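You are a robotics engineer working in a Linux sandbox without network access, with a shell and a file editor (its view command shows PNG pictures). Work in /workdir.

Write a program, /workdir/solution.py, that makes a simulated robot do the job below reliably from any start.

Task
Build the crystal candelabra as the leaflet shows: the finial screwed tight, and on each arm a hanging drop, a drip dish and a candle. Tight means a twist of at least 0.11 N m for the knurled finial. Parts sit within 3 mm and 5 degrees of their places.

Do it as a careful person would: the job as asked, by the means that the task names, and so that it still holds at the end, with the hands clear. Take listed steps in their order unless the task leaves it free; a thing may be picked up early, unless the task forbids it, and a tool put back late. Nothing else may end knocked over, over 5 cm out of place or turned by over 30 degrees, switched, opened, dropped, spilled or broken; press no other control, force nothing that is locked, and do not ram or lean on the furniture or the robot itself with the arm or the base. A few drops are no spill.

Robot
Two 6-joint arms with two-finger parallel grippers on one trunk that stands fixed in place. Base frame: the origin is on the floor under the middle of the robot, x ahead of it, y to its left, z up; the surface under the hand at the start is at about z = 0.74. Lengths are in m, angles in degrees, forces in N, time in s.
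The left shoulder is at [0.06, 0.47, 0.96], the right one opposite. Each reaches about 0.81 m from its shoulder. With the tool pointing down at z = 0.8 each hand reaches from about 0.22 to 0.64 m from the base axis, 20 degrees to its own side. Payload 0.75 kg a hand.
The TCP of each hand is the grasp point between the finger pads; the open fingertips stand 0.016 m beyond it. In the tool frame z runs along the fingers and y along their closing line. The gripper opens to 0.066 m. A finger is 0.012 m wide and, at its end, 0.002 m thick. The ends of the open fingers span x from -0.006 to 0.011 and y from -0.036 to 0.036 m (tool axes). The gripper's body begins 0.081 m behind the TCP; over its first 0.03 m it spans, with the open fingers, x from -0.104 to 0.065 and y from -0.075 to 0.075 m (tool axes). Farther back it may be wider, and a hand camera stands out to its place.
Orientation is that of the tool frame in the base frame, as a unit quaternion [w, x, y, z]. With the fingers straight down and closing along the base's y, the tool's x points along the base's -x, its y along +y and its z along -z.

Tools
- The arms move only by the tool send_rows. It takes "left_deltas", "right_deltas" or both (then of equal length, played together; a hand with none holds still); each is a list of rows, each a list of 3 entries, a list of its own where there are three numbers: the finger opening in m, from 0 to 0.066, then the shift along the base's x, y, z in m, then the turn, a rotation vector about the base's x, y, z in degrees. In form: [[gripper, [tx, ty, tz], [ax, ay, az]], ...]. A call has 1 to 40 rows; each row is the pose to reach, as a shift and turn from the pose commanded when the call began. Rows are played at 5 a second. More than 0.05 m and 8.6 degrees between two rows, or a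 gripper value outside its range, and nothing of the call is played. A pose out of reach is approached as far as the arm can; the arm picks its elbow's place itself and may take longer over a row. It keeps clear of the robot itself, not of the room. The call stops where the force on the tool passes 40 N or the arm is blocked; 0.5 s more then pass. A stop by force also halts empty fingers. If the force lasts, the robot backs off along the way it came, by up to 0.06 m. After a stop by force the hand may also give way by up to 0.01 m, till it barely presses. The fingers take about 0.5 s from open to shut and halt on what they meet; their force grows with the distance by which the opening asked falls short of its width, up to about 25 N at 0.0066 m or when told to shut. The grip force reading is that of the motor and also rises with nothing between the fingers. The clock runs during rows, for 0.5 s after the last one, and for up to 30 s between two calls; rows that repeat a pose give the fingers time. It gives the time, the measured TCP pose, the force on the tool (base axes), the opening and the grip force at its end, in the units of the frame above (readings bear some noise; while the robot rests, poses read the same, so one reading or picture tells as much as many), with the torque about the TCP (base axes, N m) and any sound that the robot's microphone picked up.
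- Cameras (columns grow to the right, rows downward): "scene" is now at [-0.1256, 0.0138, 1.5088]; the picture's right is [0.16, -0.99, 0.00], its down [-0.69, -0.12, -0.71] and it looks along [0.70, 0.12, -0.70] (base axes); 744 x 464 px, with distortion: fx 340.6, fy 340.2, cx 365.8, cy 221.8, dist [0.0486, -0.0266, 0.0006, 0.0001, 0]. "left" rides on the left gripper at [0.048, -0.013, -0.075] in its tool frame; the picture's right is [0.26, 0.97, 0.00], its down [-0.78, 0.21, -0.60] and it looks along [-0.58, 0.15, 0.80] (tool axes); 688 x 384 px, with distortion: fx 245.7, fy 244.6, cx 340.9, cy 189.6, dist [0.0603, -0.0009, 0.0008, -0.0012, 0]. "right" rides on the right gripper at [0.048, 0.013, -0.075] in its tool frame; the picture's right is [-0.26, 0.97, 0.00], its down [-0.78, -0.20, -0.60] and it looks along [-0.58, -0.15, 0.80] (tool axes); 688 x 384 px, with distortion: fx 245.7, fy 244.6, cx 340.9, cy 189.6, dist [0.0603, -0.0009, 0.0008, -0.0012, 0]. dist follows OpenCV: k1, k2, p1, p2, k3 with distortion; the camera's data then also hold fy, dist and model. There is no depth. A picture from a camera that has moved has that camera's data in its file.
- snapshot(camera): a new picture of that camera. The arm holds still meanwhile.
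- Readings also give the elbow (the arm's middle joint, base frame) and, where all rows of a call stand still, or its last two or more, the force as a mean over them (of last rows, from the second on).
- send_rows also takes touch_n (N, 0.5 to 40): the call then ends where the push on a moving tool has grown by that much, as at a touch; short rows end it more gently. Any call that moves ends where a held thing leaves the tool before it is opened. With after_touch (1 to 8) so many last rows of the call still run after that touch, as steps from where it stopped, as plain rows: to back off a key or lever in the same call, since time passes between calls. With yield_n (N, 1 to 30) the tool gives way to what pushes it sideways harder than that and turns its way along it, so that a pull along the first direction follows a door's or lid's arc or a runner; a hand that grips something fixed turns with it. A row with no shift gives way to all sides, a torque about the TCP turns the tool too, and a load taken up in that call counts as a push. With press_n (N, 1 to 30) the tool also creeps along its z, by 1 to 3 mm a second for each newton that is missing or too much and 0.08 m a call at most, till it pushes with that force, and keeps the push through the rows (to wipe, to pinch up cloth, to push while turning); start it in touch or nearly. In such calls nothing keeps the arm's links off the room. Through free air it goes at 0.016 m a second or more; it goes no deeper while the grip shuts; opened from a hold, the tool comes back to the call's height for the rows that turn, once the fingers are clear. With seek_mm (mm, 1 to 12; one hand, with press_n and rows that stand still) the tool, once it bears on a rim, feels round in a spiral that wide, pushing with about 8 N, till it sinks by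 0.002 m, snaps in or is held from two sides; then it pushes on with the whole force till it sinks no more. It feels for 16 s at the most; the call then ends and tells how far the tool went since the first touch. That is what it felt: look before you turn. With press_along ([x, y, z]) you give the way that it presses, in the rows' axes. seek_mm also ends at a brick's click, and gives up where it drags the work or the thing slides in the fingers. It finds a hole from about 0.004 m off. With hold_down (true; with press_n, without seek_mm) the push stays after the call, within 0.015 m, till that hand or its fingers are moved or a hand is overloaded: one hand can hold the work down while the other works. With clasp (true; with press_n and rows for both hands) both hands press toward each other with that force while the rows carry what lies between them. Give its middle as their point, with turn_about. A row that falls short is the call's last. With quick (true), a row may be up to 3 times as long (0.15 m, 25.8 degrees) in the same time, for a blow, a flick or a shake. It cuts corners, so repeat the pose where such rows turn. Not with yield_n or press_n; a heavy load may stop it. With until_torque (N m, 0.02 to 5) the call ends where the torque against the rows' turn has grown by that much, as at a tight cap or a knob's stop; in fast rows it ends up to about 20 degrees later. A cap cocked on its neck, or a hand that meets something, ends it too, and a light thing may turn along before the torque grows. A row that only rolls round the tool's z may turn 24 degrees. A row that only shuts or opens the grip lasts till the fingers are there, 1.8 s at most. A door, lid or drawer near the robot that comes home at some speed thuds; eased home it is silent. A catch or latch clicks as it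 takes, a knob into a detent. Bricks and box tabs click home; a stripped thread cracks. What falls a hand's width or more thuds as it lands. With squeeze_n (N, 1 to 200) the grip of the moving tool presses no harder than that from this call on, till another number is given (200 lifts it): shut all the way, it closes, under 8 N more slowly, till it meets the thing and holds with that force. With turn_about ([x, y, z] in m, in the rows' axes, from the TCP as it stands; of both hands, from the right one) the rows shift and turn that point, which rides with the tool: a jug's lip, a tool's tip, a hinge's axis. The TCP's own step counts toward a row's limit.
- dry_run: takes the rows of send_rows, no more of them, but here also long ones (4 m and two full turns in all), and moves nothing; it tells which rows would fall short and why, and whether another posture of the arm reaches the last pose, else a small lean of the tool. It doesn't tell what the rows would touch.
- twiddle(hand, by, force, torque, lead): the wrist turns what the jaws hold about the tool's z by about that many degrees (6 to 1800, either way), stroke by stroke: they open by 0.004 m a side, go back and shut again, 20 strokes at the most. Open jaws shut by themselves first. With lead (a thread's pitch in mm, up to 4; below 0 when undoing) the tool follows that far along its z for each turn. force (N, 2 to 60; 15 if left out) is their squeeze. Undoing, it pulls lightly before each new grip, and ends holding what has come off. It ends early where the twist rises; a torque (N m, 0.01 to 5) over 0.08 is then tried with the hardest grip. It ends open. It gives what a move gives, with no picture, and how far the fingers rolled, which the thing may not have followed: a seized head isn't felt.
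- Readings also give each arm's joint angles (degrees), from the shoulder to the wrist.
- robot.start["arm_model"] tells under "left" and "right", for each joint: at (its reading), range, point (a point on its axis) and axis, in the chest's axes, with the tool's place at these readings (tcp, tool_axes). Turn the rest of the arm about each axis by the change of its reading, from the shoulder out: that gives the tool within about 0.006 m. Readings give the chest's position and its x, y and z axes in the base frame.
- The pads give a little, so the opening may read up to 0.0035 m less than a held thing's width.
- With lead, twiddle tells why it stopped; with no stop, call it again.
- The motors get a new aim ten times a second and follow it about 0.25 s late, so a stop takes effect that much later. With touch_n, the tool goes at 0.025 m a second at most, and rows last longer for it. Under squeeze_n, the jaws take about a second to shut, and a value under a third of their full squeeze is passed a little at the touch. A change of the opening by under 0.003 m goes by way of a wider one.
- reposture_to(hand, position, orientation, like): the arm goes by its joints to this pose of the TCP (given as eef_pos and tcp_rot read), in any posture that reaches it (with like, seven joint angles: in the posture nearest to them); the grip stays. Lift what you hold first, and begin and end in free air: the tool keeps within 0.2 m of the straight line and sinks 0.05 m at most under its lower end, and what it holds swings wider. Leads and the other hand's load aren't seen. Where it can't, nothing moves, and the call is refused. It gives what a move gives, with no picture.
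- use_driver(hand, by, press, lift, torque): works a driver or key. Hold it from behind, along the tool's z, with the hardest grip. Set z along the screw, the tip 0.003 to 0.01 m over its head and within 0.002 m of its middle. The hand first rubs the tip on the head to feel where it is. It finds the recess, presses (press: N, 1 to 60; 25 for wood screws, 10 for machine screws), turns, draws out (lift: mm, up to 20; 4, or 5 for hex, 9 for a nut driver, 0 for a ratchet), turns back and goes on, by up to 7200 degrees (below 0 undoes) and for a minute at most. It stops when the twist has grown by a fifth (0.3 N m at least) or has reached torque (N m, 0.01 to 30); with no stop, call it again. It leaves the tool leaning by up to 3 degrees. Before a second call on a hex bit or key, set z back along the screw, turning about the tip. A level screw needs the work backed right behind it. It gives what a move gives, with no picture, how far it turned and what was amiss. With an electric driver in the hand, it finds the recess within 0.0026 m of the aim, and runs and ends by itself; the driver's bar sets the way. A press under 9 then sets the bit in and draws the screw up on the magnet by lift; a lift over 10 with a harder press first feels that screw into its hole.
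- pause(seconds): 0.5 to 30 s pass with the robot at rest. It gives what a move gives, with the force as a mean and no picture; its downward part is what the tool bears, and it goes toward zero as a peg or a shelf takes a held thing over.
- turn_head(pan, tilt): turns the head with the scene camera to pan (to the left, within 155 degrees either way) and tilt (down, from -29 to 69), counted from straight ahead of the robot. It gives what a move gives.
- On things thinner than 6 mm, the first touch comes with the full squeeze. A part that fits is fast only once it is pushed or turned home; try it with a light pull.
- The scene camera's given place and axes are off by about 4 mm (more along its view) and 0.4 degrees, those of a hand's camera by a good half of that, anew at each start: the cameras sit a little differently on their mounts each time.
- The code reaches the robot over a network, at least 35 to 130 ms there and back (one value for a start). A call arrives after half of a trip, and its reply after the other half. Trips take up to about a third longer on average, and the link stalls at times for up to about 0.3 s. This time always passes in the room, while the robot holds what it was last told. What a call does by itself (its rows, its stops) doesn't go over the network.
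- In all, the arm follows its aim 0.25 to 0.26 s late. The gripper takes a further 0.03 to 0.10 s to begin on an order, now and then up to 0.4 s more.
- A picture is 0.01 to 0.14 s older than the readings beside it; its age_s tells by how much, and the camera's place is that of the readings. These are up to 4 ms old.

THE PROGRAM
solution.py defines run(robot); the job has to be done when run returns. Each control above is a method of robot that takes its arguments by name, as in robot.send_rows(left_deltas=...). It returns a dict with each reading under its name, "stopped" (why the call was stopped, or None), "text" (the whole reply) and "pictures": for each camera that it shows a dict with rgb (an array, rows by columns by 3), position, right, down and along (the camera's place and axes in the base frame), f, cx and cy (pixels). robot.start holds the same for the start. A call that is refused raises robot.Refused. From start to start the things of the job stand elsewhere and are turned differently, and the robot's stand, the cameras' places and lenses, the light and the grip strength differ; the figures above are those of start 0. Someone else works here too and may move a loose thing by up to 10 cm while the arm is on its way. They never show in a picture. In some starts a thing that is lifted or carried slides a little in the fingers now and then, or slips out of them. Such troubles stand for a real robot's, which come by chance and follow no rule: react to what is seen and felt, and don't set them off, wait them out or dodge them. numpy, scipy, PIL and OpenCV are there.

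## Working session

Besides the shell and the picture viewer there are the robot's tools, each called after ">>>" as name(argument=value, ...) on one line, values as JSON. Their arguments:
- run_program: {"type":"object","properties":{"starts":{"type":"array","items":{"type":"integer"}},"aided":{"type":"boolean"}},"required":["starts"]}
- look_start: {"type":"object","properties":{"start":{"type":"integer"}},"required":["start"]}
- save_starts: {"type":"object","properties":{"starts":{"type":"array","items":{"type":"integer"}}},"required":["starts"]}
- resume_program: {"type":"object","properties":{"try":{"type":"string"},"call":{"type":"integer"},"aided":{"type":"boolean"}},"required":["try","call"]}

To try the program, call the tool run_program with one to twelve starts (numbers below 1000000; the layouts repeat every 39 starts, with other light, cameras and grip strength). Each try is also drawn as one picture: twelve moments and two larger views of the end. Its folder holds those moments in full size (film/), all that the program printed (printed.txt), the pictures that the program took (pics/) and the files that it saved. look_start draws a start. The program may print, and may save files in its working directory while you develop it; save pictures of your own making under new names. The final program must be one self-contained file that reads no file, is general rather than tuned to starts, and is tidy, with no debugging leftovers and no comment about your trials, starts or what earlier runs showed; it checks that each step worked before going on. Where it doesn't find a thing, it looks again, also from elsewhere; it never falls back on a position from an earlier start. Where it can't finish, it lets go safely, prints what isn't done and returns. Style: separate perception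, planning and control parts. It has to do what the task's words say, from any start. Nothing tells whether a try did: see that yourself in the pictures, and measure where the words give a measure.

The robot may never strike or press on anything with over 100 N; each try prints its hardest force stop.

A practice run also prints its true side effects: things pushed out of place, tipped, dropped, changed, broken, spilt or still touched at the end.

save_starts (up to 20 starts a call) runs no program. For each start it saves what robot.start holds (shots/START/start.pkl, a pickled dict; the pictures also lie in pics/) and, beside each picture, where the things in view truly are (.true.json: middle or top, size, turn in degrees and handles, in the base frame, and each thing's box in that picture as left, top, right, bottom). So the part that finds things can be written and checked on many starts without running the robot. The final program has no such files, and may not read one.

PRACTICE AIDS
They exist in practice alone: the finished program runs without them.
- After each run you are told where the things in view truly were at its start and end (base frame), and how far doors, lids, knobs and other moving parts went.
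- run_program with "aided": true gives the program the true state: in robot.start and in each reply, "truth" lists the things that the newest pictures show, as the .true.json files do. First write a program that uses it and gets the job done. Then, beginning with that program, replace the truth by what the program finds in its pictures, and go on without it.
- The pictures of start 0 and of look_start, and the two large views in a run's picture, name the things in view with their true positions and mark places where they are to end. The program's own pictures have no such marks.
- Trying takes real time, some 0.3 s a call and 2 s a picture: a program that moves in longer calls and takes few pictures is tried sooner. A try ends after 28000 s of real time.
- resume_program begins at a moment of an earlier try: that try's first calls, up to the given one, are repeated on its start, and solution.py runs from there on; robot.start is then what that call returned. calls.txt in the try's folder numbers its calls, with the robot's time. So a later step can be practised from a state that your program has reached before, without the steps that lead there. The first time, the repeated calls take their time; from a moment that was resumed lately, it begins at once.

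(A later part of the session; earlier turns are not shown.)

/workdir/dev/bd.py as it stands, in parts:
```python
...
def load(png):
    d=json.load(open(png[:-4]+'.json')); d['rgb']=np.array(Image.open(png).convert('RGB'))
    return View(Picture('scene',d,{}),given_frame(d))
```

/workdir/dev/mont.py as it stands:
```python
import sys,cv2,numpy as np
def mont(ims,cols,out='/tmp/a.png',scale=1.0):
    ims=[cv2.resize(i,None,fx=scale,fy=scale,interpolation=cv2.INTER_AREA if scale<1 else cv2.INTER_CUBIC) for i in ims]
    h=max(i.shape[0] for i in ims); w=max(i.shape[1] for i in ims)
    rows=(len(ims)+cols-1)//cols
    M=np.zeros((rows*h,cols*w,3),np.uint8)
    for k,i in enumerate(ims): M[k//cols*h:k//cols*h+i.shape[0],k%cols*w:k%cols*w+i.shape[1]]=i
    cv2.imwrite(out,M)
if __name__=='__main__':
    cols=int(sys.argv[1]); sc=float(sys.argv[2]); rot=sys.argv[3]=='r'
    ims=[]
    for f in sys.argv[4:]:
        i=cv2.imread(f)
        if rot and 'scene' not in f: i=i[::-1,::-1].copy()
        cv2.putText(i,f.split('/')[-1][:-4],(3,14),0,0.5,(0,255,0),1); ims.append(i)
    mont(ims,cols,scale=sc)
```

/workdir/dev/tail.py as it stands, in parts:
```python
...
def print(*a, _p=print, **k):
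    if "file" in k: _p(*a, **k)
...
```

View /tmp/a.png

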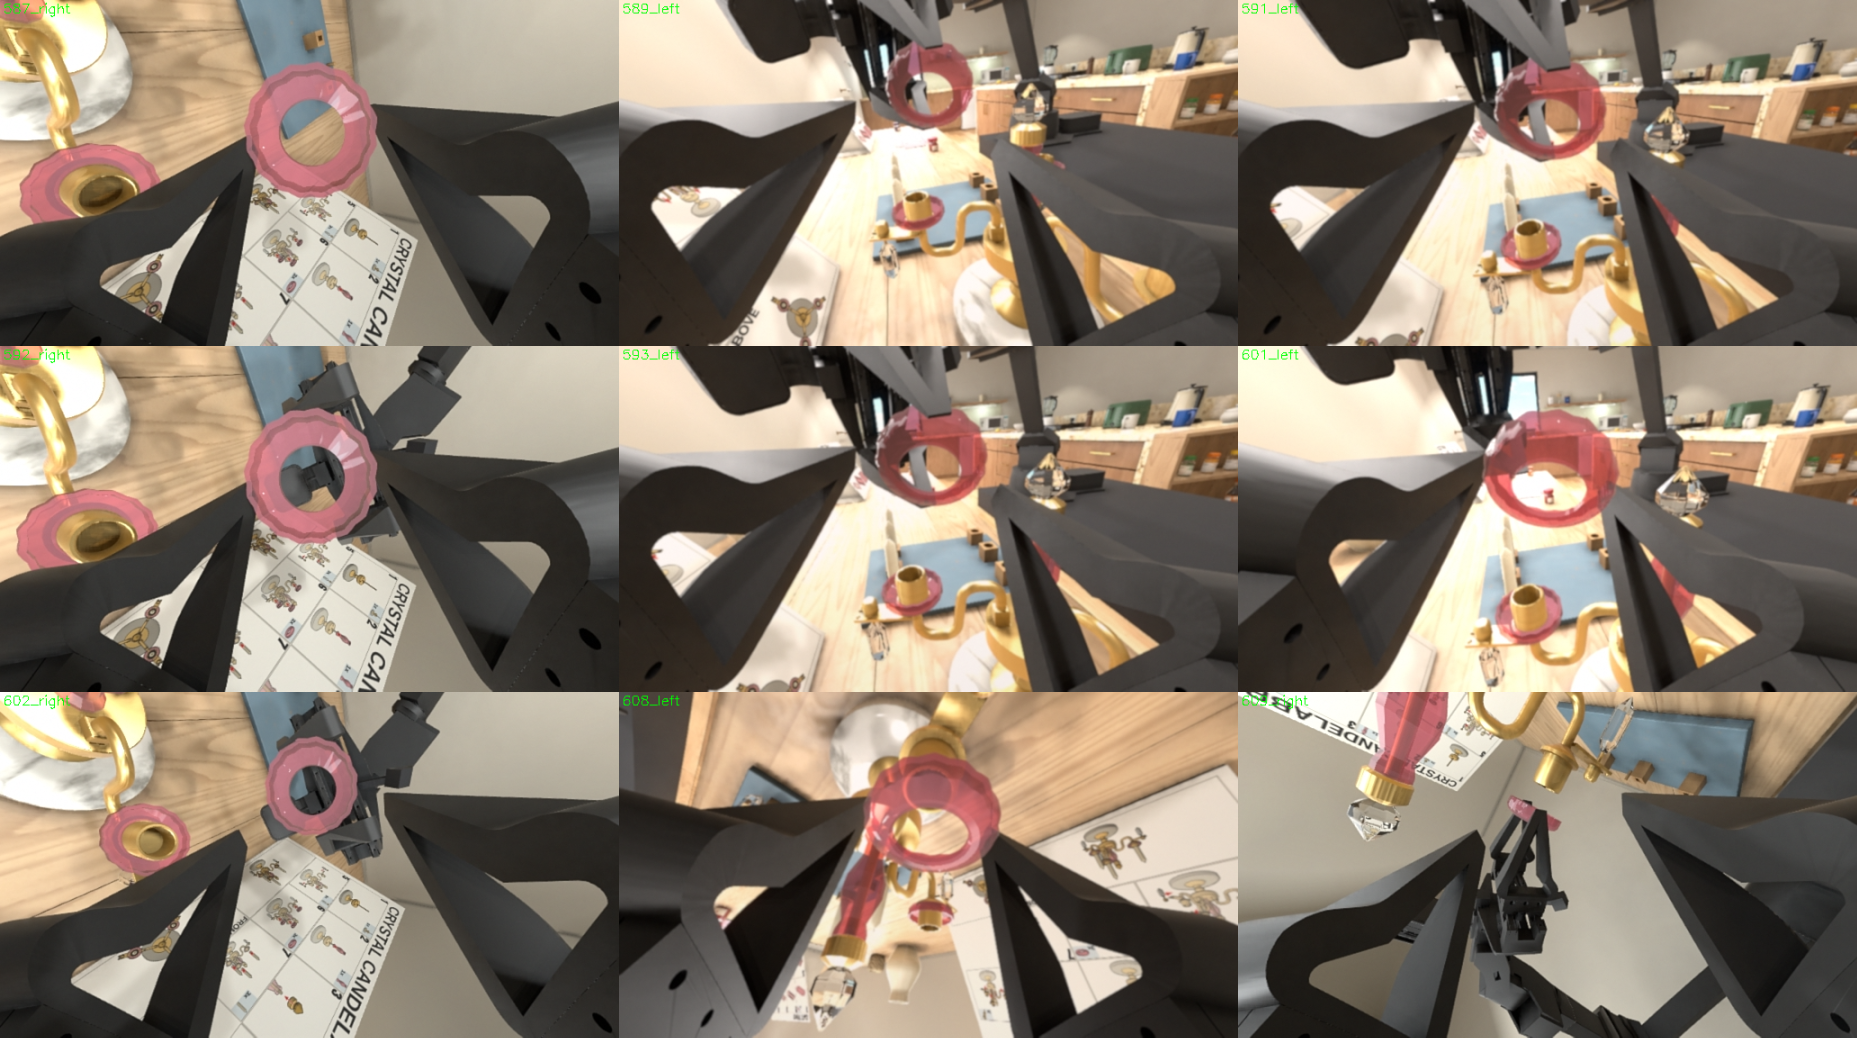

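```bash
cd /workdir; P=runs/028_start1072/pics; ls $P | grep png | awk -F_ '$1>=440 && $1<590' | tr '\n' ' '; python dev/mont.py 5 0.55 n $(ls $P/*.png | awk -F/ '{split($NF,a,"_"); if (a[1]>=462 && a[1]<=512) print}')
```

```text
446_left.png 447_right.png 451_left.png 452_right.png 454_left.png 455_right.png 457_left.png 458_right.png 460_left.png 461_right.png 464_left.png 465_right.png 469_left.png 470_right.png 474_right.png 476_right.png 478_right.png 480_right.png 482_right.png 486_right.png 489_right.png 491_right.png 493_right.png 495_right.png 497_right.png 501_right.png 504_right.png 505_left.png 508_right.png 509_left.png 511_right.png 512_left.png 515_right.png 516_left.png 518_right.png 519_left.png 522_right.png 523_left.png 525_right.png 526_left.png 529_right.png 530_left.png 532_right.png 533_left.png 535_right.png 536_left.png 540_right.png 541_left.png 545_right.png 547_right.png 551_right.png 556_right.png 557_left.png 559_right.png 560_left.png 563_right.png 564_left.png 566_right.png 567_left.png 571_right.png 572_left.png 578_right.png 580_right.png 585_right.png 587_right.png 589_left.png 
```

>>> save_starts(starts=[1072])

```text
shots/1072: start.pkl, pics/000_scene.true.json, pics/000_right.true.json, pics/000_left.true.json
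```

View /tmp/a.png

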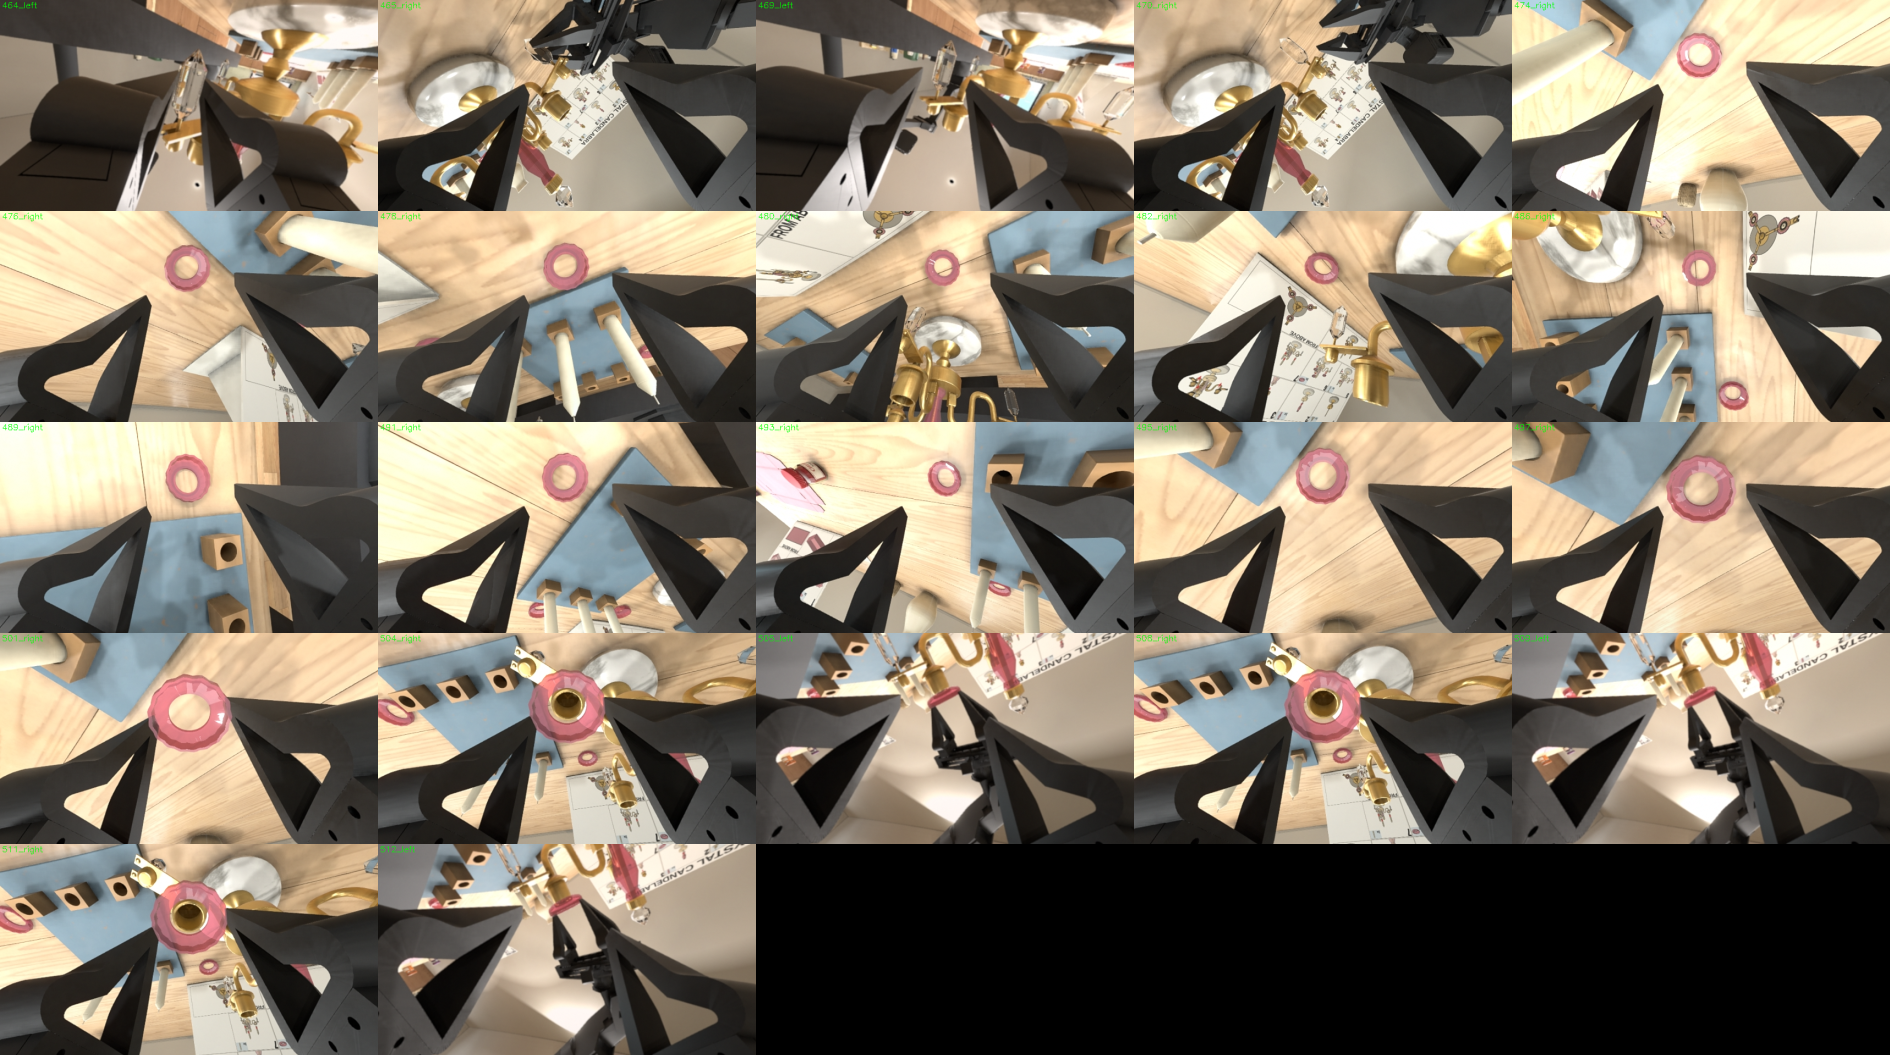

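```bash
cd /workdir; python - <<'E'
import json
d=json.load(open('shots/1072/pics/000_scene.true.json'))
for t in (d if isinstance(d,list) else d.get('things',d)):
    s=json.dumps(t)
    if 'dish' in s or 'stand' in s or 'base' in s: print(s[:400])
E
sed -n 645,694p src/50_planning.py; P=runs/028_start1072/pics; python dev/mont.py 3 0.9 n $P/{480,482,486,578,580,585,627,629,631}_*.png; cat dev/tail.py; cat dev/x3.py
```

```text
{"name": "candelabra stand", "centre": [0.356, -0.03, 0.857], "size": [0.16, 0.16, 0.235], "yaw": 17.0, "tilt": 0, "foot_top_z": [0.74, 0.975], "box": [352, 152, 421, 252]}
{"name": "pink drip dish", "centre": [0.527, -0.098, 0.747], "size": [0.056, 0.056, 0.014], "yaw": -81.0, "tilt": 0, "foot_top_z": [0.74, 0.754], "box": [401, 157, 423, 175]}
{"name": "pink drip dish", "centre": [0.298, -0.461, 0.747], "size": [0.056, 0.056, 0.014], "yaw": 5.0, "tilt": 0, "foot_top_z": [0.74, 0.754], "box": [568, 235, 596, 258]}
{"name": "pink drip dish", "centre": [0.578, -0.337, 0.747], "size": [0.056, 0.056, 0.014], "yaw": -17.0, "tilt": 0, "foot_top_z": [0.74, 0.754], "box": [492, 144, 515, 161]}
        free = (self.arm_gaps(limb, joints, 0.045, self.solids(skip=skip)) > 0.008).all(0)
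        return max(10 * np.cumprod(free).sum() - 10, 40)

    def viewpoints(self, limb, point, distances, dislike, busy=np.zeros((0, 4))):
        """Free postures from which the hand's camera sees the point, the best first. dislike(eyes) rates places for the
        camera, and the busy spheres are kept clear of."""
        mount = self.world.cameras[limb.side].local
        grids = np.meshgrid(np.arange(10, 101, 15), np.arange(0, 360, 20), np.arange(0, 360, 45), distances)
        leans, turns, rolls, distances = (grid.ravel() for grid in grids)
        turn = turns_about(2, turns) @ turns_about(1, 180 - leans) @ turns_about(2, rolls)
        sight = unit(mount[:3, 2] - 0.35 * mount[:3, 1])  # the picture's upper half is free of the fingers
        eyes = point - distances[:, None] * (turn @ sight)
        joints, room = limb.joints_for(pose(eyes - turn @ mount[:3, 3], turn))
        costs = shortfall(room, 15) + np.abs((joints - limb.joints) * [1, 1, 1, 0.5, 0.5, 0.3]).max(1) / 100 + 8 * distances
        eyes, joints, costs = eyes[room > 3], joints[room > 3], costs[room > 3]
        if not len(joints):
            return joints
        lines = point + (eyes[:, None] - point) * np.linspace(0.25, 0.9, 12)[:, None]
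        costs += dislike(eyes) + 2.5 * shortfall(self.gaps(lines, 0, self.solids(limb)), 0.015)
        joints = joints[np.argsort(costs)[:400]]
        free = self.travel_gaps(limb, joints, WIDE_OPEN) > 0.025
        if len(busy):
            free &= sphere_gaps(*limb.spheres(joints, WIDE_OPEN), busy[:, :3], busy[:, 3]) > 0.04
        return joints[free]

    def lookouts(self, limb, point, distance, sights):
        """Viewpoints that look down on a low point or aslant at a high one, and not along the earlier sights."""
        def dislike(eyes):
            ways = unit(point - eyes)
            slope = 3 * np.maximum(ways[:, 2] + 0.8, 0) if point[2] < TABLE + 0.085 else 5 * (ways[:, 2] + 0.45) ** 2
            return slope + sum(4 * ramp(ways @ sight, 0.75, 1) for sight in sights)
        return self.viewpoints(limb, point, [distance, 1.3 * distance], dislike)

    def side_views(self, worker, placing):
        """Viewpoints for the free hand that show a part's way into its seat from the side, past the working hand."""
        kind, hover = placing.body.kind, placing.tool(short_of(placing.body.kind, 0))
        seated = placing.tool(np.zeros(3))
        tools = np.array([hover, placing.tool(short_of(kind, WAITING)), (hover + seated) / 2, seated, backed(seated, 0.05)])
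        centres, radii = worker.spheres(worker.joints_for(tools)[0], worker.opening + 0.006)
        hands = [np.c_[each, radii] for each in centres]
        loads = [np.insert(apply(tool @ placing.body.local, kind.shell[::4]), 3, 0, axis=1) for tool in tools]
        marks = kind.core[np.argsort(np.linalg.norm(kind.core - TIPS[kind], axis=1))[:40:4]]
        marks, point = apply(hover @ placing.body.local, marks), apply(hover, placing.tip)
        own = unit(point - apply(hover, self.world.cameras[worker.side].local[:3, 3]))

        def dislike(eyes):
            ways = unit(point - eyes)
            return (3 * (ways @ placing.way) ** 2 + 2 * (ways[:, 2] + 0.4) ** 2 + 3 * ramp(np.abs(ways @ own), 0.5, 1)
                    + 5 * screened(eyes, marks, hands[0]).mean(1))
        return self.viewpoints(self.other(worker), point, [0.17, 0.22, 0.28, 0.35], dislike, np.concatenate(hands + loads))


# ---- development only ----
import pickle, time, traceback, sys, io, os, functools
_LOG = open("log.txt", "w") if "OFFLINE" not in globals() else sys.stdout
np.set_printoptions(precision=1, suppress=True, linewidth=200)
def LOG(*a):
    print(f"[{REC.count if REC else 0}]", *a, file=_LOG, flush=True)
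REC = None
def heading(v): return float(np.degrees(np.arctan2(v[1], v[0])))
def wrapped(degrees, period=360): return (degrees + period / 2) % period - period / 2
MAXCALLS, MAXWALL = 1400, 5400
class Rec:
    def __init__(s, r, count=0):
        s._r = r; s.start = r.start; s.Refused = r.Refused; s.count = count; s.file = open("calls.pkl", "wb"); s.last = r.start
        pickle.dump(("start", {"count": count}, r.start), s.file); s.truth = {}; s.first = count; s.t0 = time.time()
    def __getattr__(s, n):
        def f(**k):
            s.count += 1
            if s.count - s.first > MAXCALLS or time.time() - s.t0 > MAXWALL: raise TimeoutError('budget')
            try: out = getattr(s._r, n)(**k)
            except s.Refused as e:
                LOG("REFUSED", n, e); pickle.dump((n, k, str(e)), s.file); raise
            slim = dict(out); slim["pictures"] = {c: {a: b for a, b in d.items() if a != "rgb"} for c, d in (out.get("pictures") or {}).items()}
            pickle.dump((n, k, slim), s.file); s.file.flush()
            if n != "snapshot": s.last = out
            if out.get("truth"): s.truth = out["truth"]
            if out.get("stopped"): LOG("stopped:", out["stopped"])
            for line in out.get("text", "").splitlines():
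                if "sound" in line.lower() or "heard" in line.lower(): LOG("SOUND", line[:200])
            return out
        return f
class _P(pickle.Pickler):
    def persistent_id(s, o):
        if o is REC: return "REC"
        if isinstance(o, Picture): return "None"
        if isinstance(o, (Kind, type)):
            for n, v in globals().items():
                if v is o and (isinstance(o, Kind) or o.__module__ == __name__) and n[0].isupper(): return n
class _U(pickle.Unpickler):
    def persistent_load(s, n): return globals().get(n)
def mm(v): return (np.asarray(v) * 1e3).round(1).tolist()
def short(b): return f"{b.kind.name.replace('candle board', 'CB').replace('arm board', 'AB')[:4]}{b.slots.start // 6}"
def brief(a):
    if isinstance(a, Hand): return a.side
    if isinstance(a, Body): return short(a)
    if isinstance(a, Kind): return a.name
    if isinstance(a, Placing): return short(a.body)
    if isinstance(a, Seat): return short(a.part) if a.part else ""
    if isinstance(a, Choice) and a.grasp is None: return f"<rest c{a.cost:.1f} at{a.tool[:3, 3].round(3).tolist()}>"
    if isinstance(a, Choice): return f"<{a.limb.side} c{a.cost:.1f} w{a.grasp.width*1e3:.0f} h{a.grasp.handicap} lean{angle_between(a.grasp.frame[:3, 2], -Z):.0f} tool{angle_between(a.tool[:3, 2], -Z):.0f} at{a.tool[:3, 3].round(3).tolist()}{' TIGHT' * (a.grasp.spare < .018)}{' ABOVE' * (a.way is not Z)}>"
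    if isinstance(a, list) and a and isinstance(a[0], Choice): return brief(a[0])
    if isinstance(a, list) and a and isinstance(a[0], Body): return str([short(b) for b in a])
    return ""
def traced(cls, *names):
    for n in names:
        def w(self, *a, _f=getattr(cls, n), _n=n, **k):
            LOG(">", _n, *[brief(x) for x in a], f"cpu{time.process_time():.0f}"); return _f(self, *a, **k)
        setattr(cls, n, w)
def after(cls, n):
    def deco(g):
        f = getattr(cls, n)
        def w(self, *a, **k):
            out = f(self, *a, **k); g(self, out, *a); return out
        setattr(cls, n, w)
    return deco
traced(Skills, "take", "close_in", "put", "insert", "screw", "pass_on", "slide_stand", "set_down", "hunt", "leave", "find_stand_again", "inspect", "mend", "hang", "confirm", "examine")
_FITS = []
@after(World, "sighting")
def _(w, out, view, body, *a):
    if not out: return
    fit, sound = out.fit, out.fit.sound
    if sound or fit.points > 25:
        _FITS.append((view.picture, f"{'' if sound else '!'}{short(body)}:{fit.support*100:.0f}" + (f"g{fit.glass*100:.0f}" if fit.glass < 1 else "") + (f"/c{fit.colour*100:.0f}/s{fit.surprise:.0f}/n{fit.points}" if not sound else f"({length(fit.step[:3])*1e3:.1f},{np.degrees(length(fit.step[3:])):.0f})" if length(fit.step[:3]) > 0.001 or isinstance(body.parent, Limb) else "")))
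@after(World, "surprise")
def _(w, out, ss):
    if len(ss) > 1 and out > 25: _FITS.append((ss[-1].view.picture, f"CLASH{out:.0f}"))
@after(World, "observe")
def _(w, out, pictures, *a):
    for picture in pictures:
        LOG("  look", picture.camera, *[t for p, t in _FITS if p is picture])
        if "HOOK" in globals(): HOOK(w, picture)
    _FITS.clear()
@after(Search, "move")
def _(s, out, body, fit):
    LOG("  found", short(body), apply(fit.frame, body.kind.mesh.middle).round(3).tolist(), f"tilt{angle_between(fit.frame[:3, 2], Z):.0f} s{fit.support:.2f} c{fit.colour:.2f} g{fit.glass:.2f} n{fit.points}")
_RANK = []
@after(Search, "ranked")
def _(s, out, *a): _RANK[:] = out
@after(Search, "reconsider")
def _(s, out, body, *a): LOG("  reconsider", short(body), out, [f"w{v.weight:.2f} m{v.merit:.2f} tilt{angle_between(v.fit.frame[:3, 2], Z):.0f}" for v in _RANK[:6]])
@after(Planner, "side_views")
def _(p, out, worker, placing):
    if len(out):
        eye = apply(p.other(worker).linkage(out[0])[0], p.world.cameras[p.other(worker).side].local[:3, 3]); ray = apply(placing.tool(short_of(placing.body.kind, 0)), placing.tip) - eye
        LOG("  witness", len(out), f"dist {length(ray):.2f} way {angle_between(ray, placing.way):.0f} own {angle_between(ray, placing.body.middle - p.world.cameras[worker.side].frame[:3, 3]):.0f}")
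    else: LOG("  witness NONE")
@after(Planner, "route")
def _(p, out, limb, *a):
    if out is None: LOG("  no route", limb.side)
@after(Hand, "slide")
def _(h, out, tool, *a):
    e = difference(h.limb.frame, tool); LOG("  slide err", mm(e[:3]), f"{np.degrees(length(e[3:])):.1f}deg F", REC.last.get(h.side + "_wrist_force"))
@after(Hand, "haul")
def _(h, out, tool, force):
    LOG("  haul", force, "lag", mm(difference(forward(h.side, h.command - h.aim(h.limb.joints) + h.limb.joints), forward(h.side, h.limb.joints))[:3]), "at", mm(h.limb.frame[:3, 3]), "F", REC.last.get(h.side + "_wrist_force"), "open", mm(h.limb.opening))
@after(Hand, "grip")
def _(h, out, opening):
    LOG("  grip", mm(opening), "->", mm(h.limb.opening), REC.last.get(h.side + "_grasp_force"))
@after(Planner, "stand_goal")
def _(p, out, stand, *a):
    LOG("stand at", mm(stand.frame[:2, 3]), "goal", None if out is None else mm(out[:2, 3]))
@after(Planner, "freeing_site")
def _(p, out, stand, bodies, *a):
    if out is not None: LOG("FREEING", brief(bodies), mm(stand.frame[:2, 3]), "goal", mm(out[:2, 3]))
def _seat(seat):
    if seat.part: LOG("  seated?", short(seat.part), mm(seat.misfit[0]), f"lean {seat.misfit[1]:.1f} misses", seat.part.misses, seat.filled)
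@after(Skills, "leave")
def _(s, out, hand, p): _seat(p.seat)
@after(Skills, "confirm")
def _(s, out, seat): _seat(seat)
@after(Job, "check_all")
def _(job, out): [_seat(seat) for kind in PARTS for seat in job.seats(kind)]
_init = Setback.__init__
JOB = None
_job_init = Job.__init__
def _j(job, *a):
    global JOB
    _job_init(job, *a); JOB = job
Job.__init__ = _j
def _i(s, *a):
    LOG("SETBACK", *a); _init(s, *a)
    if "OFFLINE" not in globals() and JOB is not None:
        os.makedirs("ck", exist_ok=True); _P(open(f"ck/s{REC.count}.pkl", "wb")).dump(JOB)
Setback.__init__ = _i
def print(*a, _p=print, **k):
    if "file" in k: _p(*a, **k)
_stock = Job.take_stock
def _t(job):
    if "OFFLINE" not in globals():
        os.makedirs("ck", exist_ok=True); _P(open(f"ck/{REC.count}.pkl", "wb")).dump(job); LOG("checkpoint")
    _stock(job)
Job.take_stock = _t
RESUME, UNTIL = None, None
def steps(job):
    if UNTIL: job.undone = lambda f=job.undone: {k: n for k, n in f().items() if PARTS.index(k) < PARTS.index(UNTIL)}; job.checked = True
    job.build()
def run(robot):
    global REC, JOB
    REC = Rec(robot, RESUME[1] if RESUME else 0)
    job = None
    try:
        if RESUME: job = JOB = _U(open(f"/workdir/runs/{RESUME[0]}/ck/{RESUME[1]}.pkl", "rb")).load()
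        else:
            job = Job(REC); job.skills.hunt([job.skills.wake()])
        steps(job)
        end = "ok"
    except Exception as e:
        LOG(traceback.format_exc()); end = repr(e)[:100]
    try: job.wind_up(); REC.snapshot(camera="scene")
    except Exception as e: LOG(traceback.format_exc())
    LOG("END", end, f"cpu{time.process_time():.0f}"); sys.stdout.write(end + "\n")
def truth_of(name): return [(t["centre"], t["yaw"], t["tilt"]) for t in REC.truth if name in t["name"]]
@after(Hand, "roll")
def _(h, out, degrees, *a):
    LOG("  roll", round(degrees), "q7", round(h.limb.joints[5], 1), "T", REC.last.get(h.side + "_torque"), "F", REC.last.get(h.side + "_wrist_force"), "open", mm(h.limb.opening), truth_of("finial"))
@after(Hand, "press")
def _(h, out, tools, *a):
    e = difference(h.limb.frame, tools[-1]); LOG("  press err", mm(e[:3]), f"{np.degrees(length(e[3:])):.1f}deg F", REC.last.get(h.side + "_wrist_force"))
@after(Skills, "watch")
def _(s, out, hand, p, *a):
    e = inverse(p.seat.frame) @ p.body.frame
    LOG("  WATCH", short(p.body), "MISSES" * p.body.misses, "offset", mm(p.offset), "depth", mm(p.depth), "tilt", np.degrees(rotation_vector(aligning(Z, e[:3, 2]) if p.body.kind.round else e[:3, :3])).round(1).tolist())
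```

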